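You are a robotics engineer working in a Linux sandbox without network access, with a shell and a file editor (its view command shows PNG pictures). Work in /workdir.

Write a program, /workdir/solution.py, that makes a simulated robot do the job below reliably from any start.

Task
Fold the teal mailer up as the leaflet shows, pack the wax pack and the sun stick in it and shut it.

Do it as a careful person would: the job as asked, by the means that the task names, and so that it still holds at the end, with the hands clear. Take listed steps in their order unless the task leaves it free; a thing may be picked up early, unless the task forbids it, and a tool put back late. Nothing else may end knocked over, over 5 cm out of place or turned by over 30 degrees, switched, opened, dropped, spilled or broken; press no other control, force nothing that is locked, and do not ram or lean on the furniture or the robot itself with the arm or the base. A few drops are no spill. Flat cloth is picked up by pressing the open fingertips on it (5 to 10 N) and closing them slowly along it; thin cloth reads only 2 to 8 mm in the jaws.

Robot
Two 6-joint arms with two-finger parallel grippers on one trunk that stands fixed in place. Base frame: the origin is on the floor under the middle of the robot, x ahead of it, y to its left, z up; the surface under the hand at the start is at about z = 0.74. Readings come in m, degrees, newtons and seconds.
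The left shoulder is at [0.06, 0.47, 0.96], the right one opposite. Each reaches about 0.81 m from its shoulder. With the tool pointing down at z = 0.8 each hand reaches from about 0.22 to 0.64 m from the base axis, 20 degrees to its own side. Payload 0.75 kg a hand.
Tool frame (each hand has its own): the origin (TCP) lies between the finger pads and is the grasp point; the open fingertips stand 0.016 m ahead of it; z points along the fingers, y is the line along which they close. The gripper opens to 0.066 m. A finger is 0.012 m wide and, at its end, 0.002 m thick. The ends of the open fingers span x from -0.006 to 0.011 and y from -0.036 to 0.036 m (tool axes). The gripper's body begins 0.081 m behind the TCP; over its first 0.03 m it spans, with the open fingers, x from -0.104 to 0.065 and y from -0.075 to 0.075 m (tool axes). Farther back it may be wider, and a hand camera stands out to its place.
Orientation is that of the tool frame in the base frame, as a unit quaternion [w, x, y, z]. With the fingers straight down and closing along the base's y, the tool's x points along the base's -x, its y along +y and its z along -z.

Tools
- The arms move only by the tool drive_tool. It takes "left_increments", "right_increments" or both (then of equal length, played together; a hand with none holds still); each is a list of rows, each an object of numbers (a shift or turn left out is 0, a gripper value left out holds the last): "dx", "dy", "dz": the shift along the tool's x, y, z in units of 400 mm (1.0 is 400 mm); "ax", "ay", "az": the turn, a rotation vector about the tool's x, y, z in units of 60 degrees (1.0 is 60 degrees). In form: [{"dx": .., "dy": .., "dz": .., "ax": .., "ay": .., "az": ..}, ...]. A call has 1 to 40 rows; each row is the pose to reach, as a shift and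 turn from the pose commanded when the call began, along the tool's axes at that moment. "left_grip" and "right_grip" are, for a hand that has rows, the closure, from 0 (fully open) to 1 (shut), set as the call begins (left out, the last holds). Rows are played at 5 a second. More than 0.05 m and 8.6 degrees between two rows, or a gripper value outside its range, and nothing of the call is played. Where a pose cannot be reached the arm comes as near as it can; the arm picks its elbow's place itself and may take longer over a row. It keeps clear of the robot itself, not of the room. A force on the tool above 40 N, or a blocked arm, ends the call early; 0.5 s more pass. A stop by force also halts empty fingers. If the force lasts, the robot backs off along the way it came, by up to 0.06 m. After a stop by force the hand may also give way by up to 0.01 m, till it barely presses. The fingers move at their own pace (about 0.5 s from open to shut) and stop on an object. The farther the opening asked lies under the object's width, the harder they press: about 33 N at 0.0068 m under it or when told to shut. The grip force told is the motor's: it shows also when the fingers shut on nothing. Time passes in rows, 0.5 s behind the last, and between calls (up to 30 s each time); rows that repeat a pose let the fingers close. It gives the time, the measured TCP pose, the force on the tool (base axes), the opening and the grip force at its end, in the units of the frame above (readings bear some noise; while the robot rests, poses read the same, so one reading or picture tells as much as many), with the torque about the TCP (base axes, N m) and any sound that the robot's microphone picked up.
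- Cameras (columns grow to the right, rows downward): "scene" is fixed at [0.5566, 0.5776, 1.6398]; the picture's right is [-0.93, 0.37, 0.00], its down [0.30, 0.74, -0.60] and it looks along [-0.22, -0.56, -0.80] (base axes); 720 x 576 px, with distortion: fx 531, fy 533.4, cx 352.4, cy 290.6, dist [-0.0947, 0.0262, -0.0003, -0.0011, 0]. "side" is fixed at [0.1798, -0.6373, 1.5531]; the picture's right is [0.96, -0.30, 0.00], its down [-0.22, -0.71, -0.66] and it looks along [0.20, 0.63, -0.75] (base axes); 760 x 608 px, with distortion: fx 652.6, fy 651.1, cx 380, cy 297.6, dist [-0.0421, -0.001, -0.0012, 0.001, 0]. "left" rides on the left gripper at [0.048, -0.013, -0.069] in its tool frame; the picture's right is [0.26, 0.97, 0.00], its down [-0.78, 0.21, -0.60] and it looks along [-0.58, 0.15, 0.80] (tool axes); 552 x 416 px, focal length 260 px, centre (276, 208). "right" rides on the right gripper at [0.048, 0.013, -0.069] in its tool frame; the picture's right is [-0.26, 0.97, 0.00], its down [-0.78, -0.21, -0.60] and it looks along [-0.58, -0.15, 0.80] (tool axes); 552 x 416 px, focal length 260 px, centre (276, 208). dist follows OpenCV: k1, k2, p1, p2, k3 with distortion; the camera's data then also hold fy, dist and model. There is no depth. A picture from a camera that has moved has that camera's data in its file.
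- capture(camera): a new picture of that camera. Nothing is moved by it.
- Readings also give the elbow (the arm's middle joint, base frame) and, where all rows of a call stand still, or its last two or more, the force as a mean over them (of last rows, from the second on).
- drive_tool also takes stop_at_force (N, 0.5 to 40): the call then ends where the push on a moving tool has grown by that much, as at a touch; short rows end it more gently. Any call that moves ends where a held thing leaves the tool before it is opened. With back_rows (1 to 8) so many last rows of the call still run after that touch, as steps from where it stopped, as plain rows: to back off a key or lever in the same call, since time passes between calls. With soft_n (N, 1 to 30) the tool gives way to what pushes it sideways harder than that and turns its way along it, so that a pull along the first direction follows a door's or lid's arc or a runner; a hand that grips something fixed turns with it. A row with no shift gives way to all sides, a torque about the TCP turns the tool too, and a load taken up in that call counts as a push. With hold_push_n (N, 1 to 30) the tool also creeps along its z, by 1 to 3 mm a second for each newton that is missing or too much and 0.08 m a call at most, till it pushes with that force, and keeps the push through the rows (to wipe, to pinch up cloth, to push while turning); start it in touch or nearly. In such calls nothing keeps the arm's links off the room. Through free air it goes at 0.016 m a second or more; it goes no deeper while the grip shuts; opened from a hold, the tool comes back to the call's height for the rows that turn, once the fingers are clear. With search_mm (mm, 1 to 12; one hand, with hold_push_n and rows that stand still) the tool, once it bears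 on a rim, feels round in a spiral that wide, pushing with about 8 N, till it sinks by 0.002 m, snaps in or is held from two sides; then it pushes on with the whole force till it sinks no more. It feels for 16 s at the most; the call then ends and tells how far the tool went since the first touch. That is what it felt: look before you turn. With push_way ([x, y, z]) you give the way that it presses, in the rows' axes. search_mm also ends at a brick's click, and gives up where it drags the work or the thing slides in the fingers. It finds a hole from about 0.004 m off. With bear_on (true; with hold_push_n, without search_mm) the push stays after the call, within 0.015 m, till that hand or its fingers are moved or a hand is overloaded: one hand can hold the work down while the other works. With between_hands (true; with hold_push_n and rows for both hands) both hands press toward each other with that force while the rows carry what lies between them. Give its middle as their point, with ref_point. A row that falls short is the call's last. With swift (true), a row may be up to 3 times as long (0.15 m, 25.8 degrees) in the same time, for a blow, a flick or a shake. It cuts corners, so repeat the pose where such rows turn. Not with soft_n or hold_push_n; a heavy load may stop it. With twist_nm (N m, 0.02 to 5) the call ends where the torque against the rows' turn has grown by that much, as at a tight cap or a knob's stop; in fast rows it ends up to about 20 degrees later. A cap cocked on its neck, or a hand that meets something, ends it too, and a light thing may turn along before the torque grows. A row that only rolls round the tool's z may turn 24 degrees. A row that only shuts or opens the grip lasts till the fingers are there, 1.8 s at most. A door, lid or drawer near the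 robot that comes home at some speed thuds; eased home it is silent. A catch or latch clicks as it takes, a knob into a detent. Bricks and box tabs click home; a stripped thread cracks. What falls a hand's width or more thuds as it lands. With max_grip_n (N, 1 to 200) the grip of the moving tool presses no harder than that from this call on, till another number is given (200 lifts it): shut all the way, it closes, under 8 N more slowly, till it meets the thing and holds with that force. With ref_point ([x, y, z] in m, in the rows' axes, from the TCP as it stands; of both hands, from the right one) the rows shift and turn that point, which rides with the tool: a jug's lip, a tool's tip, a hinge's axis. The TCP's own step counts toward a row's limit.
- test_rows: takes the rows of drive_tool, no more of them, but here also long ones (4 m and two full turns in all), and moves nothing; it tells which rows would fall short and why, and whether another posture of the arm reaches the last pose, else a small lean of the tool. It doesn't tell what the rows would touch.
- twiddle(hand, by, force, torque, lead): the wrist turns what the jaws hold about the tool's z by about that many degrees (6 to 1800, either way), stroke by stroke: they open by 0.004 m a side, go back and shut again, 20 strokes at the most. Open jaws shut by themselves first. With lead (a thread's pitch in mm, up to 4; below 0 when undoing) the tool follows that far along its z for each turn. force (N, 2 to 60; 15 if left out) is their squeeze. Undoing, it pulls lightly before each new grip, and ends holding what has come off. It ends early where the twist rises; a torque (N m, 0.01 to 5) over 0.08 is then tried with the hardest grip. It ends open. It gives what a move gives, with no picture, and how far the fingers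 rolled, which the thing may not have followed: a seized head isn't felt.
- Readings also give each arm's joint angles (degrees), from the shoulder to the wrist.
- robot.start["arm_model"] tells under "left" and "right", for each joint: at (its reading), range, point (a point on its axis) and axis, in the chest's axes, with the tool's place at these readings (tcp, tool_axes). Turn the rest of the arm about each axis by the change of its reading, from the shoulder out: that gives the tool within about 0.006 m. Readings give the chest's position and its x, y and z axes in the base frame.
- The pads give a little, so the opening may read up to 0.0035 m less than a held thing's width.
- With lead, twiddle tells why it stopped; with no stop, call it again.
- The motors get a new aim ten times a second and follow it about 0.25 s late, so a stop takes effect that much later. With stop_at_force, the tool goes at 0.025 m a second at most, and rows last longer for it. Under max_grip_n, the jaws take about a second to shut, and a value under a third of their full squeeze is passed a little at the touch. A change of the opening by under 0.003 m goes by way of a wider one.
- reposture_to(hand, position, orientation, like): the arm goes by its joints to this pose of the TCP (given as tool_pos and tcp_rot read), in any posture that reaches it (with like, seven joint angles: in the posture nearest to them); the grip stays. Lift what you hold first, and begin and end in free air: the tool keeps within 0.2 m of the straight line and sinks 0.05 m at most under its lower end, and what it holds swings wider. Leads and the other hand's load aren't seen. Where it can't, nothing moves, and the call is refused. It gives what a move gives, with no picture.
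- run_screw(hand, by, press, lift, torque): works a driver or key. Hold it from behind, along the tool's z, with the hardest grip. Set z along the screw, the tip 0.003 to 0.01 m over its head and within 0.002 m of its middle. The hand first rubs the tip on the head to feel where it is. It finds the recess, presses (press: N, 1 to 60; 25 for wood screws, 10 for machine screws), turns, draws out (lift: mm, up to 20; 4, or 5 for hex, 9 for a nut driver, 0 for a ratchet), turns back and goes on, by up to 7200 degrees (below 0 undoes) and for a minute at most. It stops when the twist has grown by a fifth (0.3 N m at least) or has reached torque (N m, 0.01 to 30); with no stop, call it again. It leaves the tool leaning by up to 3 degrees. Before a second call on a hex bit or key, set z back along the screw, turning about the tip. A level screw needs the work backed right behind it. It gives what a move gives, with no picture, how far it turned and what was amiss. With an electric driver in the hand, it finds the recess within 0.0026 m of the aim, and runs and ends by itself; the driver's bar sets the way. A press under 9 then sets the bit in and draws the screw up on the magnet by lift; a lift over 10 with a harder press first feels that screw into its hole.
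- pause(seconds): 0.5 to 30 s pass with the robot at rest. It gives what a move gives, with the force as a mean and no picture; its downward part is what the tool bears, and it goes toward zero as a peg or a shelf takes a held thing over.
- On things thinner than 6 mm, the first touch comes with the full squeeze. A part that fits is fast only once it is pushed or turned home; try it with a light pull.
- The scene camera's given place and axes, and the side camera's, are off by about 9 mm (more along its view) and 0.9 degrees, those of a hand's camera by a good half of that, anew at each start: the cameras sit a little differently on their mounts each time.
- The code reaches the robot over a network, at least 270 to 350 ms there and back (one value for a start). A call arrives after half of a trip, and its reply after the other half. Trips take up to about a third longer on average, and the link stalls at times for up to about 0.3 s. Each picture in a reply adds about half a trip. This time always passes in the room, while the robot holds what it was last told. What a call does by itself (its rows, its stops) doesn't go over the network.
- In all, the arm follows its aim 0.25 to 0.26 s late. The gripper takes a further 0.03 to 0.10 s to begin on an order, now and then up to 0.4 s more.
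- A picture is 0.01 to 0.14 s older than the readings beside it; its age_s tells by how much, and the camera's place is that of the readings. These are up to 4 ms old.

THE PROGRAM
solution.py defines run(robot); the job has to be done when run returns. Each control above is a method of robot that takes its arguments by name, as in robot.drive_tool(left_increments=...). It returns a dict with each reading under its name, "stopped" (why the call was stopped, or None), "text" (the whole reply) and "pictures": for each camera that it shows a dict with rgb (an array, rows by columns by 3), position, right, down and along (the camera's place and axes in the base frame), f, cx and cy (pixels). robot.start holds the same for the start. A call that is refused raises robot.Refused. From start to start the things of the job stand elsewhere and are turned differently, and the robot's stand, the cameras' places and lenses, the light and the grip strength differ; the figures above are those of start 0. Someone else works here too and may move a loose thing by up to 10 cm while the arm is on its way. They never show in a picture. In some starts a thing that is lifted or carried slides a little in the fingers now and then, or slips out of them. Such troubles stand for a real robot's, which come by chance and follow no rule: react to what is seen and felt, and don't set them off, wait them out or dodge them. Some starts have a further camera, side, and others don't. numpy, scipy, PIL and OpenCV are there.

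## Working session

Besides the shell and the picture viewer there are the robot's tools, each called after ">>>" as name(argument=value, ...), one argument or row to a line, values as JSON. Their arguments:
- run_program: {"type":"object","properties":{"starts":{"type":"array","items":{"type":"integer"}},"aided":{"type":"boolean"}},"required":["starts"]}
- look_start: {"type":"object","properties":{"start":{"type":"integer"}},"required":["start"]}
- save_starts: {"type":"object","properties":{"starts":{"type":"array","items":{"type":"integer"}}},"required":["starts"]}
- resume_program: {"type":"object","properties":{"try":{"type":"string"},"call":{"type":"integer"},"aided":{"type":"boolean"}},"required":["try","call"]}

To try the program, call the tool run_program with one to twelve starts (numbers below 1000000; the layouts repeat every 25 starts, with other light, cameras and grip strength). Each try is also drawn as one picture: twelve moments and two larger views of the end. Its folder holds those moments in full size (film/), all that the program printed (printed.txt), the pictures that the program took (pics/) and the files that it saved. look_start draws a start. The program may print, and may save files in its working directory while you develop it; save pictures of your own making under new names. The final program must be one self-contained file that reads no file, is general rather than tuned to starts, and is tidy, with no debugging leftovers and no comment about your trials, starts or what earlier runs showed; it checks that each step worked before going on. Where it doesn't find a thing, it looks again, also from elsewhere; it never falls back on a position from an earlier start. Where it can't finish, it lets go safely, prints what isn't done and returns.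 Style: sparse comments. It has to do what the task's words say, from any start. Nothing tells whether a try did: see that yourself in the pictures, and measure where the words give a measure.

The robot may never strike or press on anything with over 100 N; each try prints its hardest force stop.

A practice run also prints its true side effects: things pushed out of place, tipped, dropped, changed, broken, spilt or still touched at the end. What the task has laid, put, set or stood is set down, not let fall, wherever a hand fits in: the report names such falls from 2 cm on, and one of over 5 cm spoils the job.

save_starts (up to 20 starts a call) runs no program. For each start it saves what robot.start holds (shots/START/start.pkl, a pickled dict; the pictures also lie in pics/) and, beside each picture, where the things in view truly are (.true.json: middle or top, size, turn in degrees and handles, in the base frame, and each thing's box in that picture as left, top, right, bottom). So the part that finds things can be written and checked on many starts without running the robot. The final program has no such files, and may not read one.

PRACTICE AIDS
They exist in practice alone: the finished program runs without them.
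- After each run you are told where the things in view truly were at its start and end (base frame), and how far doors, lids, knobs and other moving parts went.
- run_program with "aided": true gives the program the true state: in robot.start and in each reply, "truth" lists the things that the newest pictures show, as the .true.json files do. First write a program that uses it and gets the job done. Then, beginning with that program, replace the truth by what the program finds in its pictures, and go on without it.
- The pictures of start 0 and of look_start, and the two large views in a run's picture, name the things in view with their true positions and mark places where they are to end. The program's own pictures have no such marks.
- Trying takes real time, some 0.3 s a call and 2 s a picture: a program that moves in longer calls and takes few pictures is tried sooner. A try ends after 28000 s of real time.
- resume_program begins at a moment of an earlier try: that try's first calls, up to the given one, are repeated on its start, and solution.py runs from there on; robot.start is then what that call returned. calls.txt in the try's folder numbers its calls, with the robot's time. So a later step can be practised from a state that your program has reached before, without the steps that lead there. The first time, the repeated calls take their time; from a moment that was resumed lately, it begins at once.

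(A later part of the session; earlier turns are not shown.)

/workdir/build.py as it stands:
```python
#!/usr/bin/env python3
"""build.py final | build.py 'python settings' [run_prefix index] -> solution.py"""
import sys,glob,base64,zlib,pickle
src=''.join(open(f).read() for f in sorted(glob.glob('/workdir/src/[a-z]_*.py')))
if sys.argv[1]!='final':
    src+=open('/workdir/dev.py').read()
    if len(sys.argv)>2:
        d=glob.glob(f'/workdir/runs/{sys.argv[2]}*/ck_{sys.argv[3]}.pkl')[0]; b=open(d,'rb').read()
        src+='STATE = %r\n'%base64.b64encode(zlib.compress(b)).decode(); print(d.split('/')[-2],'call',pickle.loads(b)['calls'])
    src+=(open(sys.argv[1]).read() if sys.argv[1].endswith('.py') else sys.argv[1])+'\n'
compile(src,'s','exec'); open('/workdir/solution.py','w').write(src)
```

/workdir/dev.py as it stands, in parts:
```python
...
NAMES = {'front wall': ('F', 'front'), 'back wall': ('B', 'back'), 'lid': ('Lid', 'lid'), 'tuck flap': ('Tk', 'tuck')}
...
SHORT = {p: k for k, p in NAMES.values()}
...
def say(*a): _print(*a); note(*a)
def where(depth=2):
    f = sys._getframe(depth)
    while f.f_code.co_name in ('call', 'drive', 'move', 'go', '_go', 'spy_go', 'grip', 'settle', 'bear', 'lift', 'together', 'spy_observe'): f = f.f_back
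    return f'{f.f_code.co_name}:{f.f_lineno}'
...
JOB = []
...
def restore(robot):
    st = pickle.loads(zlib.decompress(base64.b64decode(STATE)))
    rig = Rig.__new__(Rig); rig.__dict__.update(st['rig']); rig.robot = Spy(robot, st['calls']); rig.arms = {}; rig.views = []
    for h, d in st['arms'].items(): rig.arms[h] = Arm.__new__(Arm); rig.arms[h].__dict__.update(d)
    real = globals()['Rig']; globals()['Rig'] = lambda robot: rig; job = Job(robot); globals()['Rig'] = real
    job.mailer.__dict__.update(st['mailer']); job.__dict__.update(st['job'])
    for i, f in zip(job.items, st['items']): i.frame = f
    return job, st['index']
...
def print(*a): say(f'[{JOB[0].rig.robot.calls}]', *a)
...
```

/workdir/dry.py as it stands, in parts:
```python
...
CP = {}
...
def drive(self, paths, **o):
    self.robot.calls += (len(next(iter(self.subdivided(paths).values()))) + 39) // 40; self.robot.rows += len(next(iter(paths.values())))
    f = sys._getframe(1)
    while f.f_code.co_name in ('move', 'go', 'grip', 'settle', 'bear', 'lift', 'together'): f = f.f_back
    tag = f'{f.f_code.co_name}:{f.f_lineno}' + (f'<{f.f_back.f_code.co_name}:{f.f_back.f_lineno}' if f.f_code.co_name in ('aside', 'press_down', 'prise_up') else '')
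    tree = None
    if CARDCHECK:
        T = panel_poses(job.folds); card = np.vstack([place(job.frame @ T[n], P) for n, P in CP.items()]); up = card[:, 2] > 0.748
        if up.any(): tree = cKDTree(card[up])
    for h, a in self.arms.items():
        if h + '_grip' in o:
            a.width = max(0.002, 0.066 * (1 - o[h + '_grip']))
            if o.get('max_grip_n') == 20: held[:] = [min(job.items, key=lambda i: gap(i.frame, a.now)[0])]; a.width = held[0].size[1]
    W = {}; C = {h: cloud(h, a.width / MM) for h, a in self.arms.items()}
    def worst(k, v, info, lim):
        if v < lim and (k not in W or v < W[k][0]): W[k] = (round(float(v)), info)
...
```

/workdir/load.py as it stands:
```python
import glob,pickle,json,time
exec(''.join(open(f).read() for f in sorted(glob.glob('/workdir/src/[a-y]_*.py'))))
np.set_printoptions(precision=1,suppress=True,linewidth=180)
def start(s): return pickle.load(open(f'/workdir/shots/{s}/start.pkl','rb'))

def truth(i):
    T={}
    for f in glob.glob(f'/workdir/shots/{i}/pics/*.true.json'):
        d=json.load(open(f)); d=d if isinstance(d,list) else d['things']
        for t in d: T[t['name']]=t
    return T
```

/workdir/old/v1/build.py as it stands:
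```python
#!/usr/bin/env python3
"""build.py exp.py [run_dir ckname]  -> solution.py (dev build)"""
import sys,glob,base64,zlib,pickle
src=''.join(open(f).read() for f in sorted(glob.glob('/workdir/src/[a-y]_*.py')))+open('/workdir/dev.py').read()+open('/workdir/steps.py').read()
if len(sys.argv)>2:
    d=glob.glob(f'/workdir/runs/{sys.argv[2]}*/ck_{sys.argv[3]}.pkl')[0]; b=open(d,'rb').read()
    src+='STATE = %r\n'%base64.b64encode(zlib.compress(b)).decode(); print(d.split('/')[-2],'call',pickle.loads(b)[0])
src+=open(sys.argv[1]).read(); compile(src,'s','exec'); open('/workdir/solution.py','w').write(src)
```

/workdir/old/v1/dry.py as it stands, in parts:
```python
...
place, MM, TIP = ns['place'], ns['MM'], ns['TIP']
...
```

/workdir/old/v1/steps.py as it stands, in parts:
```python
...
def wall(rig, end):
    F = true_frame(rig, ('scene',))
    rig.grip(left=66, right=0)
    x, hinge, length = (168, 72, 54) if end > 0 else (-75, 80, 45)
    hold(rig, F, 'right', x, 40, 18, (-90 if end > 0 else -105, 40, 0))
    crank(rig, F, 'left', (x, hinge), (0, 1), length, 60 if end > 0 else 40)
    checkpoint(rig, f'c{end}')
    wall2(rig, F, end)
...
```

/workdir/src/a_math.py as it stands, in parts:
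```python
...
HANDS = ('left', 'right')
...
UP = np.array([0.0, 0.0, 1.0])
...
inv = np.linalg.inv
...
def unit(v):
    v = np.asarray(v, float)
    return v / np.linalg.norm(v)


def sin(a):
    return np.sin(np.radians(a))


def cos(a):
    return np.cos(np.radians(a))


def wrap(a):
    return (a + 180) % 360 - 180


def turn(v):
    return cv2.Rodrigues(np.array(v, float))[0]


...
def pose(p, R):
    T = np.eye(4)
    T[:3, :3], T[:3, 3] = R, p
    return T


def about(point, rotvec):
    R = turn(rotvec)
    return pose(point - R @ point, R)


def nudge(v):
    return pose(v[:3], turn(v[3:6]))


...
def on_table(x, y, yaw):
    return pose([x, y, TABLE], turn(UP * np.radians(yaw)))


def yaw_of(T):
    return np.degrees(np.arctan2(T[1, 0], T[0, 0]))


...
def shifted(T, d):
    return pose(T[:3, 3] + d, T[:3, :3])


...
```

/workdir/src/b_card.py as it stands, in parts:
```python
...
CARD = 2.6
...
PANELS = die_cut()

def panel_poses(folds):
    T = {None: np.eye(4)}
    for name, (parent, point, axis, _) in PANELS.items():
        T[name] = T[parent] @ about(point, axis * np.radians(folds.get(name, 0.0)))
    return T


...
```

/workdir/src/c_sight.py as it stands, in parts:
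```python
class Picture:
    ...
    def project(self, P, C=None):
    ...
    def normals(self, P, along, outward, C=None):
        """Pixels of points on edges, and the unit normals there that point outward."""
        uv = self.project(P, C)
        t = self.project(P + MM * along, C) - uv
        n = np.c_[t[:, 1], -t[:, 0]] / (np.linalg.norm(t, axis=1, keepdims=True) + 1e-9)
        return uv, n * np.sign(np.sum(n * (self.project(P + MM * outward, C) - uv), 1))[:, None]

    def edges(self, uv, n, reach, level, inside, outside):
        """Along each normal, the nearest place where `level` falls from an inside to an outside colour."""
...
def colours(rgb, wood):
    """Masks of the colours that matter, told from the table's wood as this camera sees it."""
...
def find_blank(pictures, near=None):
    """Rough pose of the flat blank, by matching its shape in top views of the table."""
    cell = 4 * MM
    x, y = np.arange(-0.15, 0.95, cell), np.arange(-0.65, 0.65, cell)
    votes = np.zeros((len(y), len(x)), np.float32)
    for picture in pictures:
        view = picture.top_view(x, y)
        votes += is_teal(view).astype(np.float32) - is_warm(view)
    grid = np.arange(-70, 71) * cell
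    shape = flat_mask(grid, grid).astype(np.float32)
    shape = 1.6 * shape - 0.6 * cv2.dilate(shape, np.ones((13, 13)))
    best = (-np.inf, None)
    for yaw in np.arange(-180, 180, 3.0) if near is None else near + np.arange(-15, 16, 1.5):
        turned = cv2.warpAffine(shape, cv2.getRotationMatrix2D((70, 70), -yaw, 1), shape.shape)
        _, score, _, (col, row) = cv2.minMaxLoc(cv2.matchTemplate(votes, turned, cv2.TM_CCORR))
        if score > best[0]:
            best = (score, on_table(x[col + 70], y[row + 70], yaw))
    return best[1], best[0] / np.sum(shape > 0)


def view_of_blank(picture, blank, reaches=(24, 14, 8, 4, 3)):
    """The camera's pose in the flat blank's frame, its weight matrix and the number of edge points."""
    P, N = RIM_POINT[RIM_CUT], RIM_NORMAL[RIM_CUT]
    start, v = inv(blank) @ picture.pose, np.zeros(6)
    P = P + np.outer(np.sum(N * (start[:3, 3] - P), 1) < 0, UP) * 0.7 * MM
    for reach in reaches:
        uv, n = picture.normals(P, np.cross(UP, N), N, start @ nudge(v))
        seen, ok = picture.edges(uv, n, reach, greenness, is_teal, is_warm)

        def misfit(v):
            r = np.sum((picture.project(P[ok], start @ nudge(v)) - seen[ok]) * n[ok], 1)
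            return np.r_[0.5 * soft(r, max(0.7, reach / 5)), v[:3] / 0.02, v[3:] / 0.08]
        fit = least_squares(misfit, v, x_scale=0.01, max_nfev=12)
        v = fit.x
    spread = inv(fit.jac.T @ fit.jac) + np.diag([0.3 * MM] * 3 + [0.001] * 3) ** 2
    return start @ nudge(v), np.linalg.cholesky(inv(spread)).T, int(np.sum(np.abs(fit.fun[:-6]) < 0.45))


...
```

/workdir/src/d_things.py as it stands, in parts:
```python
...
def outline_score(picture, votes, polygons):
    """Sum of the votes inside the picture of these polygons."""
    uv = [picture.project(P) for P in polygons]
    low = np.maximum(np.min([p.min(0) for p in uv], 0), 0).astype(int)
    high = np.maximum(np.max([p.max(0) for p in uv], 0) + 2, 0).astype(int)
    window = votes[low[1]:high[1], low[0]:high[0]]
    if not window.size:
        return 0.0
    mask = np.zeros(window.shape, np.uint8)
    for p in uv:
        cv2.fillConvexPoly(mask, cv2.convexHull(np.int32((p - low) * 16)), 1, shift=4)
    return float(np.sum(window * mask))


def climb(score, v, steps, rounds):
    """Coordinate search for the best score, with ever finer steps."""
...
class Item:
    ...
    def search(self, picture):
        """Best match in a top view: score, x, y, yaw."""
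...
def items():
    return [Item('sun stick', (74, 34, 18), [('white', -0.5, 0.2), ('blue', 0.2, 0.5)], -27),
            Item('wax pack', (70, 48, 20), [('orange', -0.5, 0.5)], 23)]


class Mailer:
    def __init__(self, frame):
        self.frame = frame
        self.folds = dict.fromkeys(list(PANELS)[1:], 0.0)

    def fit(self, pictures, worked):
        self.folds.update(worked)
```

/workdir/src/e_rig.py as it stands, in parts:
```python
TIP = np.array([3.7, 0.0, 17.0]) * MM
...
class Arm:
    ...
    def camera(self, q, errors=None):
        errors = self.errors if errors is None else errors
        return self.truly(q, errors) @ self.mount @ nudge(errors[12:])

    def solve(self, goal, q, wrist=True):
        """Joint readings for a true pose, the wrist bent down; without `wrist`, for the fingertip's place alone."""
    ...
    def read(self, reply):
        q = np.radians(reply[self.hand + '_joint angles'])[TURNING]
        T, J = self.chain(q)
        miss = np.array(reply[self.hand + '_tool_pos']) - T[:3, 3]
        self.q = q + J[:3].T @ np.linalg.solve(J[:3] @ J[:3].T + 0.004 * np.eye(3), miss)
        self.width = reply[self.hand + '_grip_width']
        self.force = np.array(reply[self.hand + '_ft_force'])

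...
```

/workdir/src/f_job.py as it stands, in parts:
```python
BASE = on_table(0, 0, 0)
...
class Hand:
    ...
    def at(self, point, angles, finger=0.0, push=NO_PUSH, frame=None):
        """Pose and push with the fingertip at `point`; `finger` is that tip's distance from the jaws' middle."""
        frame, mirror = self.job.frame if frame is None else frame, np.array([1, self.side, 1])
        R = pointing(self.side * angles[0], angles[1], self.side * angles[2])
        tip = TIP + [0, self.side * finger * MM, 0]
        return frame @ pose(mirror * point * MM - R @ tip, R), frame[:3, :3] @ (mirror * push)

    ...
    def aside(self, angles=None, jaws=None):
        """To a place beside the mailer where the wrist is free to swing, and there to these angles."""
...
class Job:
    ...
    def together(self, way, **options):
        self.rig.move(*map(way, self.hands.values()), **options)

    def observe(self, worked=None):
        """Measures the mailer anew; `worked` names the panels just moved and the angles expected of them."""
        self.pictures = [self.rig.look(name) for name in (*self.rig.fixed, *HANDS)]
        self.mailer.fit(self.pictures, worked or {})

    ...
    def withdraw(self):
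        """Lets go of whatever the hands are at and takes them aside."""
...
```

```bash
cd /workdir; cat > lg.sh <<'E'
#!/bin/bash
# lg.sh run [from-stage]: compact log
f=$(ls -d /workdir/runs/$1* | tail -1)/full.txt
awk -v s="${2:-0}" '/^== /{on=($2>=s)} on||s==0' $f | grep -v -E "${3:-^   \[[0-9]+\] (sun|wax)}" | sed -E 's/ \(the readings.*//; s/stopped in row/row/' | cut -c1-${4:-170}
E
chmod +x lg.sh; ./lg.sh 045_start3; ls -la --time-style=full-iso runs/045_start*/ck_0.pkl runs/045_start*/printed.txt | cut -c30-
```

```text
== 0 finding the mailer (call 0, 0 s)
[38] survey:910  | 505 -101 -175 
== 1 making room for the sun stick (call 38, 66 s)
[55] park:1331  | 505 -101 -175 
== 2 making room for the wax pack (call 55, 103 s)
[75] park:1331  | 505 -101 -175 
[83] seek:1248  | 505 -101 -175 
== 3 raising the back wall (call 83, 172 s)
[96] stroke:953  | 472 -15 -172 
[107] stroke:953  | 463 -2 -171 
[118] stroke:953  | 471 37 -145 
[129] stroke:953  | 454 29 -145 
[140] stroke:953  | 463 45 -130 
[151] stroke:953  | 444 38 -130 
[162] stroke:953  | 448 52 -116 
[173] stroke:953  | 459 56 -100 
[184] stroke:953  | 425 46 -102 
[184] raising the back wall: the mailer does not follow the hands
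[196] attempt:853  | 425 46 -102 
[209] stroke:953  | 436 55 -86 
[220] stroke:953  | 416 47 -86 
[231] stroke:953  | 424 50 -74 
[242] stroke:953  | 404 44 -75 
[253] stroke:953  | 409 49 -63 
[264] stroke:953  | 411 45 -59 
[275] stroke:953  | 408 41 -40 
[286] stroke:953  | 384 32 -40 
[297] stroke:953  | 385 24 -22 
[297] raising the back wall: the mailer does not follow the hands
[306] attempt:853  | 385 24 -22 
[318] stroke:953  | 377 17 -15 
[329] stroke:953  | 370 13 -10 
[340] stroke:953  | 367 9 -7 
[351] stroke:953  | 365 7 -5 
[358] get_ready:1058  | 365 7 -5 
[373] lift_wall:1005 lw=14 | 366 8 -5 
[388] lift_wall:1017 B=31 | 366 8 -5 
[401] raise_wall:1069 B=78 | 365 8 -5 
== 4 raising the front wall (call 401, 703 s)
[413] stroke:953  | 407 4 -1 
[420] get_ready:1058  | 407 4 -1 
[433] lift_wall:1005 B=74 lfe=15 | 407 4 -1 
[447] lift_wall:1017 F=20 Lid=16 | 407 4 -1 
[464] raise_wall:1069 F=78 lfe=4 | 409 3 -1 
== 5 folding the left ears (call 464, 818 s)
[471] fold_ears:1102  | 409 3 -1 
[485] fold_ears:1109 B=62 lbe=81 | 409 3 -1 
[498] fold_ears:1114 lfe=83 | 409 3 -1 
== 6 folding the right ears (call 498, 880 s)
[506] fold_ears:1102  | 409 3 -1 
[517] fold_ears:1109 F=66 rbe=83 | 409 3 -1 
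[528] fold_ears:1114 rfe=80 | 410 3 -1 
== 7 folding the right side (call 528, 945 s)
[537] fold_side:1218  | 410 3 -1 
[547] clamp_front:1141 F=89 | 392 3 -1 
[558] push_back_upright:1160 B=79 Lid=12 | 392 4 0 
[570] fold_side:1224 ro=44 rt=8 ri=7 rfe=84 | 392 4 0 
[589] fold_side:1232 ro=51 rt=36 ri=69 rfe=80 | 392 2 0 
[597] fold_side:1218  | 392 2 0 
[609] clamp_front:1141 B=75 rfe=85 | 391 3 0 
[620] push_back_upright:1160 B=79 | 391 3 0 
   [623] STOP roll_side:1187 row 22 (right hand): the force on the tool passed its limit at 40 N
[623] folding the right side: a move was stopped: row 22 (right hand): the force on the tool passed its limit at 40 N
[635] attempt:853 ri=66 rfe=80 | 398 -8 1 
[643] fold_side:1218  | 398 -8 1 
[651] folding the right side: the front wall is not between the fingers
[660] attempt:853  | 398 -8 1 
[667] fold_side:1218  | 398 -8 1 
[675] folding the right side: the front wall is not between the fingers
[684] attempt:853  | 400 -8 1 
[684] Not done: folding the right side; folding the left side; packing the sun stick; packing the wax pack; folding the wings and the tuck; shutting the lid
calls 684 clock 1247.3 F=89 B=79 Lid=12 Tk=1 lo=0 lt=1 li=1 lfe=83 lbe=81 lw=14 ro=51 rt=36 ri=66 rfe=80 rbe=83 rw=1
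 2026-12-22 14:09:13.758132572 +0000 runs/045_start3/ck_0.pkl
 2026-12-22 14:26:43.348785965 +0000 runs/045_start3/printed.txt
 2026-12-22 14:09:14.192484156 +0000 runs/045_start6/ck_0.pkl
 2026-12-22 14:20:11.668771649 +0000 runs/045_start6/printed.txt
```

```bash
cd /workdir; python3 - <<'E'
s=open('src/d_things.py').read()
a=s.index('class Mailer:')
s=s[:a].rstrip()+'\n\n\n'
s=s.replace('''    uv = [picture.project(P) for P in polygons]
''','''    uv = [picture.project(P) for P in polygons if np.min((P - picture.pose[:3, 3]) @ picture.pose[:3, 2]) > 15 * MM]
    if not uv:
        return 0.0
''')
open('src/d_things.py','w').write(s)
s=open('src/b_card.py').read()
a=s.index('def panel_poses')
s=s[:a]+'''PANEL_NAMES = list(PANELS)
HINGES = PANEL_NAMES[1:]


def panel_poses(frame, folds):
    T = {None: frame}
    for name, (parent, point, axis, _) in PANELS.items():
        T[name] = T[parent] @ about(point, axis * np.radians(folds.get(name, 0.0)))
    return np.array([T[name] for name in PANELS])


def hangs_on(name, hinge):
    return name is not None and (name == hinge or hangs_on(PANELS[name][0], hinge))


def flat_mask(x, y):
    """The flat blank drawn on the grid with these coordinates, each panel with its number plus one."""
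    mask = np.zeros((len(y), len(x)), np.uint8)
    for index, (*_, outline) in enumerate(PANELS.values()):
        px = (outline[:, :2] - [x[0], y[0]]) / (x[1] - x[0])
        cv2.fillPoly(mask, [np.int32(np.round(px * 16))], index + 1, shift=4)
    return mask


PANEL_MAP = flat_mask(*[np.arange(-600, 600) * MM / 2] * 2)


def panel_at(P):
    col, row = np.moveaxis(np.clip(np.round(P[..., :2] / (MM / 2)) + 600, 0, 1199).astype(int), -1, 0)
    return PANEL_MAP[row, col].astype(int) - 1


def rim_samples(step=4 * MM):
    """Points along every panel's border: panel, point, outward normal, and whether it is a cut edge."""
    found = []
    for index, (*_, outline) in enumerate(PANELS.values()):
        for a, b in zip(outline, np.roll(outline, -1, 0)):
            length = np.linalg.norm(b - a)
            count = int((length - 2 * MM) / step)
            normal = np.cross(unit(b - a), UP)
            for i in range(count):
                p = a + unit(b - a) * (1.5 * MM + (length - 3 * MM) * (i + 0.5) / count)
                found.append((index, p, normal, panel_at(p + 4.5 * MM * normal) < 0, panel_at(p + MM * normal) < 0))
    return [np.array(column) for column in zip(*found)]


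RIM_PANEL, RIM_POINT, RIM_NORMAL, RIM_FREE, RIM_CUT = rim_samples()
RIM_HINGES = np.array([[hangs_on(name, hinge) for hinge in HINGES] for name in PANELS])[RIM_PANEL]


'''
open('src/b_card.py','w').write(s)
s=open('src/c_sight.py').read()
s=s.replace("RIM_POINT[RIM_CUT], RIM_NORMAL[RIM_CUT]","RIM_POINT[RIM_FREE], RIM_NORMAL[RIM_FREE]").replace("flat_mask(grid, grid).astype(np.float32)","np.float32(flat_mask(grid, grid) > 0)")
open('src/c_sight.py','w').write(s)
s=open('dry.py').read()
s=s.replace("T = panel_poses(job.folds); card = np.vstack([place(job.frame @ T[n], P) for n, P in CP.items()])","T = panel_poses(job.frame, job.folds); card = np.vstack([place(t, P) for t, P in zip(T, CP.values())])")
open('dry.py','w').write(s)
E
cat > src/d_zmailer.py <<'E'
def first_hits(poses, eye, P):
    """How far along the rays from `eye` through the points the nearest panel lies, in units of their lengths."""
    back = inv(poses)
    start = back[:, None, :3, :3] @ eye + back[:, None, :3, 3]
    way = (P - eye) @ back[:, :3, :3].transpose(0, 2, 1)
    t = (CARD / 2 * MM - start[..., 2]) / (way[..., 2] + 1e-12)
    hit = (t > 0) & (panel_at(start + t[..., None] * way) == np.arange(len(poses))[:, None])
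    return np.where(hit, t, np.inf).min(0)


def seen_rim(picture, C, poses):
    """The rim points that can show as edges: indices, places, pixels and outward normals in the picture."""
    R, eye = poses[RIM_PANEL, :3, :3], C[:3, 3]
    P = np.einsum('nij,nj->ni', R, RIM_POINT) + poses[RIM_PANEL, :3, 3]
    outward, face = np.einsum('nij,nj->ni', R, RIM_NORMAL), R[:, :, 2]
    distance = np.linalg.norm(P - eye, axis=1)
    facing = np.sum((eye - P) * face, 1) / distance
    uv = picture.project(P, C)
    ok = ((P - eye) @ C[:3, 2] > 0.03) & np.all((uv > 4) & (uv < np.array(picture.rgb.shape[1::-1]) - 5), 1)
    ok &= np.abs(facing) * 0.04 / distance * picture.focal[0] > 3
    ok &= first_hits(poses, eye, P - 2 * MM * outward) > 1 - 4 * MM / distance
    behind = first_hits(poses, eye, P + 3 * MM * outward)
    ok &= np.isinf(behind) | (RIM_CUT & (behind > 1 + 4 * MM / distance) & (distance < 0.4))
    P = P[ok] + np.sign(facing[ok, None]) * face[ok] * 0.9 * MM
    if not ok.any():
        return ok, P, P[:, :2], P[:, :2]
    return (ok, P, *picture.normals(P, np.cross(face[ok], outward[ok]), outward[ok], C))


class Mailer:
    """Where the mailer lies and how far each crease is folded."""

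    def __init__(self, frame):
        self.frame = frame
        self.folds = dict.fromkeys(HINGES, 0.0)
        self.doubts = dict.fromkeys(HINGES, 0.0)
        self.offsets = {}

    def fit(self, pictures, worked):
        self.folds.update(worked)
        self.match_outline(pictures, worked)
        self.match_edges(pictures, worked)

    def match_outline(self, pictures, worked):
        votes = []
        for picture in pictures:
            seen = colours(picture.rgb, picture.wood)
            distance = np.linalg.norm(picture.pose[:3, 3] - self.frame[:3, 3])
            votes.append((seen['teal'] - seen['wood']) * (distance / picture.focal[0] / MM) ** 2)

        def score(frame, folds):
            sheets = [place(T, panel[3]) for T, panel in zip(panel_poses(frame, folds), PANELS.values())]
            return sum(outline_score(picture, vote, sheets) for picture, vote in zip(pictures, votes))
        start = np.r_[self.frame[:2, 3], yaw_of(self.frame)]
        for steps in ((16 * MM, 16 * MM, 8), (4 * MM, 4 * MM, 2)):
            start, _ = climb(lambda v: score(on_table(*v), self.folds), start, steps, 3)
            self.frame = on_table(*start)
            for name in [name for name in HINGES if name in worked]:
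                angles = np.arange(-4, 135, 4.0)
                scores = [score(self.frame, {**self.folds, name: a}) - PULL * abs(a - worked[name]) for a in angles]
                self.folds[name] = angles[np.argmax(scores)]

    def match_edges(self, pictures, worked):
        """Gauss-Newton on the frame, the creases and a small slack of each camera."""
        count = 6 + len(HINGES)
        slack = {True: [1.5 * MM] * 3 + [0.005] * 3, False: [MM] * 3 + [0.001] * 3}
        spread = np.r_[5 * MM, 5 * MM, MM, 0.01, 0.01, 0.1, np.radians([12 if name in worked else 5 for name in HINGES]),
                       np.ravel([slack[picture.camera in HANDS] for picture in pictures])]
        v, start = np.zeros(len(spread)), np.array([self.folds[name] for name in HINGES])
        for reach in (8, 8, 6, 6, 4, 4, 2.5, 2.5):
            frame = pose(self.frame[:3, 3] + v[:3], turn(v[3:6]) @ self.frame[:3, :3])
            folds = dict(zip(HINGES, start + np.degrees(v[6:count])))
            poses = panel_poses(frame, folds)
            points = np.array([place(T, panel[1]) for T, panel in zip(poses, PANELS.values())])[1:]
            axes = np.array([T[:3, :3] @ panel[2] for T, panel in zip(poses, PANELS.values())])[1:]
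            H, g = np.diag(spread ** -2), -v / spread ** 2
            for index, picture in enumerate(pictures):
                own = slice(count + 6 * index, count + 6 * index + 6)
                C = pose(picture.pose[:3, 3] + v[own][:3], turn(v[own][3:]) @ picture.pose[:3, :3])
                ok, P, uv, n = seen_rim(picture, C, poses)
                if not ok.any():
                    continue
                slope = np.stack([np.sum((picture.project(P + MM * e, C) - uv) * n, 1) for e in np.eye(3)], 1) / MM
                scale = np.maximum(np.linalg.norm(slope, axis=1) * MM, 0.6)
                seen, found = picture.edges(uv, n, int(np.ceil(reach * min(scale.max(), 3))), greenness, is_teal, is_warm)
                miss = np.sum((seen - uv) * n, 1)
                J = np.zeros((len(P), len(v)))
                J[:, :3], J[:, 3:6] = slope, np.cross(P - frame[:3, 3], slope)
                J[:, 6:count] = np.sum(np.cross(axes, P[:, None] - points) * slope[:, None], 2) * RIM_HINGES[ok]
                J[:, own] = -np.c_[slope, np.cross(P - C[:3, 3], slope)]
                weight = found * np.maximum(1 - (miss / scale / reach) ** 2, 0) ** 2 / (2 * scale) ** 2
                H, g = H + J.T @ (weight[:, None] * J), g + J.T @ (weight * miss)
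            v = v + np.linalg.solve(H, g)
        self.frame = on_table(*(self.frame[:2, 3] + v[:2]), yaw_of(self.frame) + np.degrees(v[5]))
        self.folds = dict(zip(HINGES, start + np.degrees(v[6:count])))
        self.doubts = dict(zip(HINGES, np.degrees(np.sqrt(np.diag(inv(H))[6:count]))))


PULL = 3


E
cat > vis.py <<'E'
exec(open('/workdir/load.py').read())
import re,sys
exec(re.search(r"NAMES = \{'front wall.*?SHORT = .*?\n",open('/workdir/dev.py').read(),re.S).group(0))
def true_mailer(T):
    m = T.get('teal mailer')
    return (on_table(m['centre'][0], m['centre'][1], m['yaw'] + 90) if m else None), {NAMES[n[12:]][1]: t['now'] for n, t in T.items() if 'now' in t}
def records(run,kind='observe'):
    d=sorted(glob.glob(f'/workdir/runs/{run}*'))[-1]; L=pickle.load(open(d+'/obs.pkl','rb'))
    fs=sorted(glob.glob(d+'/pics/*.png'),key=lambda f:int(f.split('/')[-1].split('_')[0])); meta=[json.load(open(f[:-4]+'.json')) for f in fs]
    off=len(fs)-max(r['shot'] for r in L)
    for r in L:
        if r['kind']!=kind: continue
        def pics(r=r):
            P=[]
            for q in r['pictures']:
                c=[i for i,(f,m) in enumerate(zip(fs,meta)) if f.endswith(q['camera']+'.png') and np.abs(np.array(m['position'])-q['told'][:3,3]).max()<2e-4 and i<r['shot']+first]
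                p=Picture.__new__(Picture); p.__dict__.update(q); p.rgb=cv2.GaussianBlur(cv2.imread(fs[c[-1]])[...,::-1].astype(np.float32),(0,0),0.7); P.append(p)
            return P
        first=sum(f.split('/')[-1].startswith('000_') for f in fs)
        r['pics']=pics; yield r
def draw(p,frame,folds,W=400):
    im=np.uint8(255*(np.clip(p.rgb[...,::-1],0,255)/255)**0.75).copy(); ok,P,uv,n=seen_rim(p,p.pose,panel_poses(frame,folds))
    if p.camera in HANDS: M=np.array([[W/552,0,0],[0,W/552,0]])
    else:
        c=p.project(frame[:3,3]+[0.02,0,0.04]); k=W/(0.5*p.focal[0]/np.linalg.norm(p.pose[:3,3]-frame[:3,3])); M=np.array([[k,0,W/2-k*c[0]],[0,k,W*3/8-k*c[1]]])
    im=cv2.warpAffine(im,M,(W,W*3//4),flags=cv2.INTER_CUBIC)
    for u in uv@M[:,:2].T+M[:,2]: cv2.circle(im,tuple(np.int32(np.round(u))),1,(0,0,255),-1)
    return im
if __name__=='__main__':
    for run in sys.argv[1].split(','):
        t0=time.time(); n=0; E=[]
        for r in records(run):
            if len(sys.argv)>2 and str(r['call']) not in sys.argv[2].split(','): continue
            F,K=true_mailer(r['truth']); m=Mailer(r['before'][0]); m.folds=dict(r['before'][1]); P=r['pics']()
            m.fit(P,r['worked'] or {}); n+=1
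            if len(sys.argv)>2: E.append(np.hstack([draw(p,m.frame,m.folds) for p in P]))
            if F is None: continue
            e=inv(F)@m.frame; bad=' '.join(f'{SHORT[k]}{m.folds[k]:.0f}({v:.0f})±{m.doubts[k]:.0f}' for k,v in K.items() if abs(m.folds[k]-v)>6)
            if bad or np.hypot(*e[:2,3])>2.2*MM or abs(yaw_of(e))>1.2 or E: print(r['call'],r['tag'].split(':')[0],f'{e[0,3]*1e3:.1f} {e[1,3]*1e3:.1f} {yaw_of(e):.1f}',bad)
        print(run,n,'fits',round((time.time()-t0)/n,1),'s each')
        if E: cv2.imwrite('/workdir/tmp/m.png',np.vstack(E))
E
(python3 vis.py 045_start6 > tmp/d1.txt 2>&1 & python3 vis.py 045_start3 > tmp/d2.txt 2>&1; wait); cat tmp/d1.txt tmp/d2.txt
```

```text
38 survey -3.5 -0.6 -0.1 
56 park -3.1 -1.1 -0.1 
75 park -3.3 -0.7 -0.0 
88 stroke -2.9 0.4 0.1 
99 stroke -2.2 0.4 -0.2 
106 get_ready -2.8 0.5 -0.3 
121 lift_wall -2.5 1.0 -0.7 
136 lift_wall -2.9 0.3 0.3 
149 raise_wall -2.3 1.7 -0.6 
161 stroke -2.2 0.9 -0.7 
172 stroke -2.5 1.1 -0.1 
179 get_ready -3.2 1.1 -0.1 
190 lift_wall -2.8 1.7 -0.1 
202 attempt -2.8 1.8 -0.1 
209 get_ready -3.1 1.9 -0.1 
222 lift_wall -2.7 1.2 0.0 
236 lift_wall -2.4 0.8 -0.1 lfe12(37)±5
248 attempt -2.8 0.5 -0.0 
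255 get_ready -3.2 1.1 -0.1 
268 lift_wall -2.6 0.7 -0.1 
287 raise_wall -3.0 0.7 -0.1 
298 stroke -3.3 1.7 0.2 rfe-6(1)±2
309 stroke -3.0 1.9 -0.0 
320 stroke -2.7 1.5 -0.3 
327 fold_ears -3.0 0.7 -0.3 
341 fold_ears -1.8 1.6 -0.4 F78(52)±5 lbe96(83)±12
355 fold_ears -2.6 0.8 -0.3 lbe96(83)±12
363 fold_ears -3.0 1.4 -0.3 
375 fold_ears -2.9 1.5 -0.2 
390 fold_ears -3.5 1.6 -0.6 
399 fold_side -3.3 1.0 -0.6 
415 attempt -2.4 1.0 0.1 
422 fold_side -2.9 0.8 0.1 
435 attempt -2.9 1.3 -0.6 
442 fold_side -3.3 1.3 -0.5 
455 attempt -3.3 0.7 -0.4 
462 fold_side -3.3 0.5 -0.4 
475 attempt -2.8 0.9 0.1 
045_start6 38 fits 0.9 s each
173 stroke 21.0 -68.2 35.9 
275 stroke -0.1 2.3 0.2 
318 stroke 0.3 2.4 0.3 
340 stroke 0.4 2.2 0.3 
351 stroke 0.4 2.6 0.0 
358 get_ready -0.3 2.4 0.0 
401 raise_wall 0.9 2.4 -0.3 
464 raise_wall 0.4 2.1 0.2 lfe16(4)±3
485 fold_ears 0.7 1.7 0.2 lw4(14)±1 Lid26(16)±2 rw-10(-1)±1
570 fold_side 1.2 1.5 -0.2 ri14(7)±7 rt0(8)±7
589 fold_side 0.2 2.0 -0.4 rt48(36)±6 ri54(69)±6
635 attempt 0.8 1.7 -0.2 lt-5(1)±8
660 attempt 0.6 0.9 -0.4 rt44(37)±6 ri57(66)±6
684 attempt 0.1 1.0 -0.5 ri59(66)±6
045_start3 56 fits 0.7 s each
```

```bash
cd /workdir; python3 - <<'E'
s=open('src/d_zmailer.py').read()
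a=s.index('    def match_outline'); b=s.index('    def match_edges')
s=s[:a]+'''    def match_outline(self, pictures):
        """Rough search for the place and the creases at which the panels cover the most teal and the least table."""
        teal, wood = [], []
        for picture in pictures:
            seen = colours(picture.rgb, picture.wood)
            area = (np.linalg.norm(picture.pose[:3, 3] - self.frame[:3, 3]) / picture.focal[0] / MM) ** 2
            teal.append(seen['teal'] * area)
            wood.append(seen['wood'] * area)
        both = [a - b for a, b in zip(teal, wood)]

        def score(v, votes=both, **change):
            poses = panel_poses(on_table(*v), {**self.folds, **change})
            sheets = [place(T, panel[3]) for T, panel in zip(poses, PANELS.values())]
            return sum(outline_score(picture, vote, sheets) for picture, vote in zip(pictures, votes))
        v = np.r_[self.frame[:2, 3], yaw_of(self.frame)]
        if score(v, wood) > 0.2 * score(v, teal):
            shifts = np.arange(-120, 121, 40) * MM
            seeds = [v + (x, y, yaw) for x in shifts for y in shifts for yaw in range(-60, 61, 20)]
            found = [climb(score, seed, (16 * MM, 16 * MM, 8), 2) for seed in [v] + sorted(seeds, key=score)[-3:]]
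            v = max(found, key=lambda match: match[1])[0]
        v, _ = climb(score, v, (8 * MM, 8 * MM, 4), 3)
        for name in HINGES:
            expected = self.folds[name]
            angles = [a for a in expected + np.arange(-140, 141, 7.0) if -15 < a < 140]
            self.folds[name] = max(angles, key=lambda a: score(v, **{name: a}) - PULL * min(abs(a - expected), 30))
        self.frame = on_table(*climb(score, v, (4 * MM, 4 * MM, 2), 2)[0])

'''+s[b:]
s=s.replace("self.match_outline(pictures, worked)","self.match_outline(pictures)").replace("PULL = 3","PULL = 8")
s=s.replace("        self.doubts = dict(zip(HINGES, np.degrees","        self.slack = v[count:].reshape(-1, 6)\n        self.doubts = dict(zip(HINGES, np.degrees")
open('src/d_zmailer.py','w').write(s)
s=open('vis.py').read()
s=s.replace("t0=time.time(); n=0; E=[]","t0=time.time(); n=0; E=[]; off=None; SL=[]")
s=s.replace("m.fit(P,r['worked'] or {}); n+=1","m.fit(P,r['worked'] or {}); n+=1; SL.append(m.slack[-2:]*[1e3,1e3,1e3,57,57,57])")
s=s.replace("            e=inv(F)@m.frame;","            if off is None: off=(m.frame[:3,3]-F[:3,3])*(len(sys.argv)<3)\n            e=inv(shifted(F,off))@m.frame;")
s=s.replace("'s each')","'s each; slack rms',np.sqrt(np.mean(np.square(SL),0)).round(1).tolist())")
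open('vis.py','w').write(s)
E
(python3 vis.py 045_start6 > tmp/d1.txt 2>&1 & python3 vis.py 045_start3 > tmp/d2.txt 2>&1; wait); cat tmp/d1.txt tmp/d2.txt
cat > x1.py <<'E'
def run(robot):
    job, _ = restore(robot); JOB.append(job); job.mailer = Mailer(job.frame)
    for A, w, f, speed in (((-100, 40, 0), 0, 10, 40), ((-100, 40, 0), 66, 10, 40), ((-90, 40, 180), 0, 10, 40), ((-90, 18, 180), 0, 10, 40), ((-90, 18, 180), 0, 4, 40), ((0, 0, 0), 0, 8, 40), ((0, 0, 0), 40, 8, 40), ((-90, 30, 90), 0, 8, 40)):
        try:
            for hand in job.hands.values(): hand.aside(A, jaws=w)
            yaw = yaw_of(job.frame); c = place(job.frame, [0.045, 0, 0])[:2] / MM; end = np.array([420, 0]); angle = 40; spread = 92
            end = c + (end - c) * min(1, 25 / np.linalg.norm(end - c))
            def spot(hand, t, z, push=0):
                a = angle * (t - 0.5); p = c + t * (end - c) + hand.side * spread * np.array([-sin(a), cos(a)])
                return hand.at((p[0], hand.side * p[1], z), A, push=-push * UP, frame=BASE)
            job.together(lambda hand: spot(hand, 0, 60), speed=150)
            job.together(lambda hand: [spot(hand, 0, 10), spot(hand, 0, 5), spot(hand, 0, 5, f)], speed=60)
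            p0 = [place(inv(job.frame) @ h.arm.now, TIP) / MM for h in job.hands.values()]; f0 = [h.arm.force for h in job.hands.values()]
            job.together(lambda hand: [spot(hand, t, 5, f) for t in np.linspace(0.2, 1, 5)], speed=speed, hold=1)
            T1 = [h.arm.now for h in job.hands.values()]; miss = [job.rig.miss(h) / MM for h in HANDS]
            job.together(lambda hand: [spot(hand, 1, 7), spot(hand, 1, 60)], speed=60)
            job.mailer.frame = on_table(*end * MM, yaw + angle / 2) @ nudge([-0.045, 0, 0, 0, 0, 0])
            for hand in job.hands.values(): hand.aside()
            job.observe()
            say(A, w, f, 'turned', round(wrap(yaw_of(job.frame) - yaw)), 'z', np.array([p[2] for p in p0]), 'slip', [np.round((place(inv(job.frame) @ T, TIP) / MM - p)[:2]) for T, p in zip(T1, p0)], 'miss', np.round(miss)[:, :2].tolist(), 'f', np.round(f0)[:, 2])
        except Trouble as t: say(A, t); job.withdraw()
E
./build.py x1.py 045_start3 3
```

```text
341 fold_ears 2.1 -0.3 -0.4 lbe98(83)±12
355 fold_ears 0.9 0.2 -0.3 lbe96(83)±12
375 fold_ears 0.7 1.2 -0.2 lbe94(83)±4
442 fold_side 0.2 0.8 -0.5 lbe89(83)±3
045_start6 38 fits 1.4 s each; slack rms [[0.4, 0.4, 0.5, 0.1, 0.1, 0.1], [0.4, 0.9, 0.4, 0.1, 0.1, 0.1]]
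173 stroke 21.8 -66.8 36.3 Tk-6(0)±3 rw-19(0)±3 ro134(-0)±2 lw71(0)±4 lfe22(0)±2 rbe-13(0)±3
209 stroke 27.1 -64.4 36.3 Tk24(1)±3 rw23(1)±2 Lid-10(0)±3 lfe12(0)±2 ro127(0)±4 rbe-20(1)±3 lw70(0)±2
464 raise_wall 0.5 0.7 0.2 lfe16(4)±3
570 fold_side 1.2 0.1 -0.2 ri14(7)±7 rt0(8)±7
589 fold_side 0.5 1.2 -0.4 rt11(36)±9 ri90(69)±8
620 push_back_upright 0.9 0.0 -0.1 ri56(69)±3
635 attempt 0.8 0.2 -0.2 rt46(37)±6 ri55(66)±6
660 attempt 0.7 -0.5 -0.4 rt44(37)±6 ri56(66)±6
684 attempt 0.1 -0.5 -0.5 ri58(66)±6
045_start3 56 fits 1.4 s each; slack rms [[0.6, 0.4, 0.5, 0.1, 0.1, 0.1], [0.5, 0.6, 0.3, 0.1, 0.1, 0.1]]
045_start3 call 83
```

>>> resume_program(
  try="045_start3",
  call=83,
  aided=true,
)

```text
start 3: the program ran to its end; ended at 385 s after 98 calls; force stops 0; side effects: none; picture: runs/046_start3/film.png
truly, at the start (base frame, m): teal mailer middle [0.505, -0.101, 0.741], turned 95.0 degrees; wax pack middle [0.518, 0.278, 0.75], turned 167.0 degrees; teal mailer inside top [0.501, -0.102, 0.743], turned 95.0 degrees; sun stick middle [0.471, -0.398, 0.749], turned 143.0 degrees; teal mailer left back ear middle [0.436, -0.209, 0.741], turned to 0.0 degrees (shut 90.0, open 0.0); teal mailer left lid wing middle [0.356, -0.21, 0.741], turned to 0.0 degrees (shut 90.0, open 0.0); teal mailer left wall top middle [0.519, -0.25, 0.741], turned to -0.0 degrees (shut 90.0, open 0.0); teal mailer left inner wall middle [0.522, -0.284, 0.741], turned to -0.0 degrees (shut 90.0, open 0.0); teal mailer left outer wall middle [0.516, -0.216, 0.741], turned to -0.0 degrees (shut 90.0, open 0.0); teal mailer back wall middle [0.425, -0.109, 0.741], turned to -0.0 degrees (shut 90.0, open 0.0); teal mailer lid middle [0.346, -0.116, 0.741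], turned to -0.0 degrees (shut 90.0, open 0.0); teal mailer left front ear middle [0.593, -0.195, 0.741], turned to -0.0 degrees (shut 90.0, open 0.0); teal mailer tuck flap middle [0.272, -0.123, 0.741], turned to -0.0 degrees (shut 90.0, open 0.0); teal mailer right lid wing middle [0.338, -0.021, 0.741], turned to 0.0 degrees (shut 90.0, open 0.0); teal mailer front wall middle [0.585, -0.094, 0.741], turned to 0.0 degrees (shut 90.0, open 0.0); teal mailer right back ear middle [0.417, -0.008, 0.741], turned to 0.0 degrees (shut 90.0, open 0.0)
truly, at the end (base frame, m): teal mailer middle [0.472, 0.044, 0.742], turned -158.0 degrees; wax pack middle [0.434, 0.433, 0.75], turned 50.0 degrees; teal mailer inside top [0.473, 0.04, 0.743], turned -158.0 degrees; sun stick middle [0.439, -0.439, 0.749], turned 130.0 degrees; teal mailer right lid wing middle [0.442, -0.139, 0.742], turned to 0.5 degrees (shut 90.0, open 0.0); teal mailer right back ear middle [0.407, -0.067, 0.742], turned to 0.5 degrees (shut 90.0, open 0.0); teal mailer tuck flap middle [0.558, -0.174, 0.742], turned to 0.6 degrees (shut 90.0, open 0.0); teal mailer lid middle [0.531, -0.105, 0.741], turned to 0.0 degrees (shut 90.0, open 0.0); teal mailer front wall middle [0.442, 0.118, 0.742], turned to 0.0 degrees (shut 90.0, open 0.0); teal mailer back wall middle [0.502, -0.031, 0.742], turned to -0.0 degrees (shut 90.0, open 0.0); teal mailer left front ear middle [0.537, 0.154, 0.742], turned to 0.1 degrees (shut 90.0, open 0.0); teal mailer right wall top middle [0.333, -0.012, 0.742], turned to 0.6 degrees (shut 90.0, open 0.0); teal mailer right inner wall middle [0.301, -0.024, 0.742], turned to 0.1 degrees (shut 90.0, open 0.0); teal mailer right outer wall middle [0.365, 0.001, 0.742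], turned to 0.0 degrees (shut 90.0, open 0.0); teal mailer right front ear middle [0.349, 0.08, 0.742], turned to 0.1 degrees (shut 90.0, open 0.0); teal mailer left lid wing middle [0.619, -0.069, 0.742], turned to 0.3 degrees (shut 90.0, open 0.0)
truly, parts that move: teal mailer left back ear turns from 90 (shut) to 0 (open) degrees: 0 at the start, 0 to 0.6 on the way, 0.6 at the end; teal mailer left lid wing turns from 90 (shut) to 0 (open) degrees: 0 at the start, 0 to 0.3 on the way, 0.3 at the end; teal mailer left wall top turns from 90 (shut) to 0 (open) degrees: -0 at the start, -0 to -0 on the way, -0 at the end; teal mailer left inner wall turns from 90 (shut) to 0 (open) degrees: -0 at the start, -0 to -0 on the way, -0 at the end; teal mailer left outer wall turns from 90 (shut) to 0 (open) degrees: -0 at the start, -0 to 0.1 on the way, 0 at the end; teal mailer back wall turns from 90 (shut) to 0 (open) degrees: -0 at the start, -0.1 to -0 on the way, -0 at the end; teal mailer lid turns from 90 (shut) to 0 (open) degrees: -0 at the start, -0 to 0.1 on the way, 0 at the end; teal mailer left front ear turns from 90 (shut) to 0 (open) degrees: -0 at the start, -0 to 0.1 on the way, 0.1 at the end
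(-100, 40, 0) 0 10 turned 30 z [4.9 5.2] slip [array([ 7., -8.]), array([-1.,  0.])] miss [[13.0, 9.0], [-4.0, 2.0]] f [18. 15.]
(-100, 40, 0) 66 10 turned 20 z [4.7 5.1] slip [array([ 18., -39.]), array([-9., -6.])] miss [[13.0, 9.0], [-8.0, 6.0]] f [15. 15.]
(-90, 40, 180) 0 10 turned 20 z [5.3 5.6] slip [array([  5., -37.]), array([-1., -0.])] miss [[18.0, 15.0], [-6.0, 4.0]] f [17. 15.]
(-90, 18, 180) 0 10 turned 18 z [2.8 3.1] slip [array([ -1., -45.]), array([-1.,  1.])] miss [[12.0, 14.0], [-9.0, 4.0]] f [15. 17.]
(-90, 18, 180) 0 4 turned 18 z [3.  3.2] slip [array([-15., -52.]), array([1., 5.])] miss [[4.0, 5.0], [-4.0, 3.0]] f [10. 10.]
(0, 0, 0) the left hand cannot reach [0.5 0.1 0.8]
(0, 0, 0) the left hand cannot reach [0.5 0.1 0.8]
(-90, 30, 90) the right hand cannot reach [ 0.4 -0.2  0.9]
```

```bash
cd /workdir; ls; wc -l src/*; ls runs | tail -20
```

```text
build.py
clear.py
dev.py
dry.py
ik.py
lg.sh
load.py
log.pkl
mm.py
mm.sh
montage.py
old
pics
plot.py
runs
shots
smoke.py
solution.py
src
start0
tmp
vis.py
x1.py
   98 src/a_math.py
   92 src/b_card.py
  164 src/c_sight.py
   99 src/d_things.py
  110 src/d_zmailer.py
  273 src/e_rig.py
  195 src/f_job.py
  202 src/g_walls.py
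  118 src/h_sides.py
  125 src/i_items.py
  122 src/j_lid.py
   28 src/z_run.py
 1626 total
030_start6
031_start6
032_start6
033_start6
034_start6
035_start6
036_start6
037_start6
038_start6
039_start6
040_start6
041_start6
042_start6
043_start6
044_start3
044_start5
044_start6
045_start3
045_start6
046_start3
```

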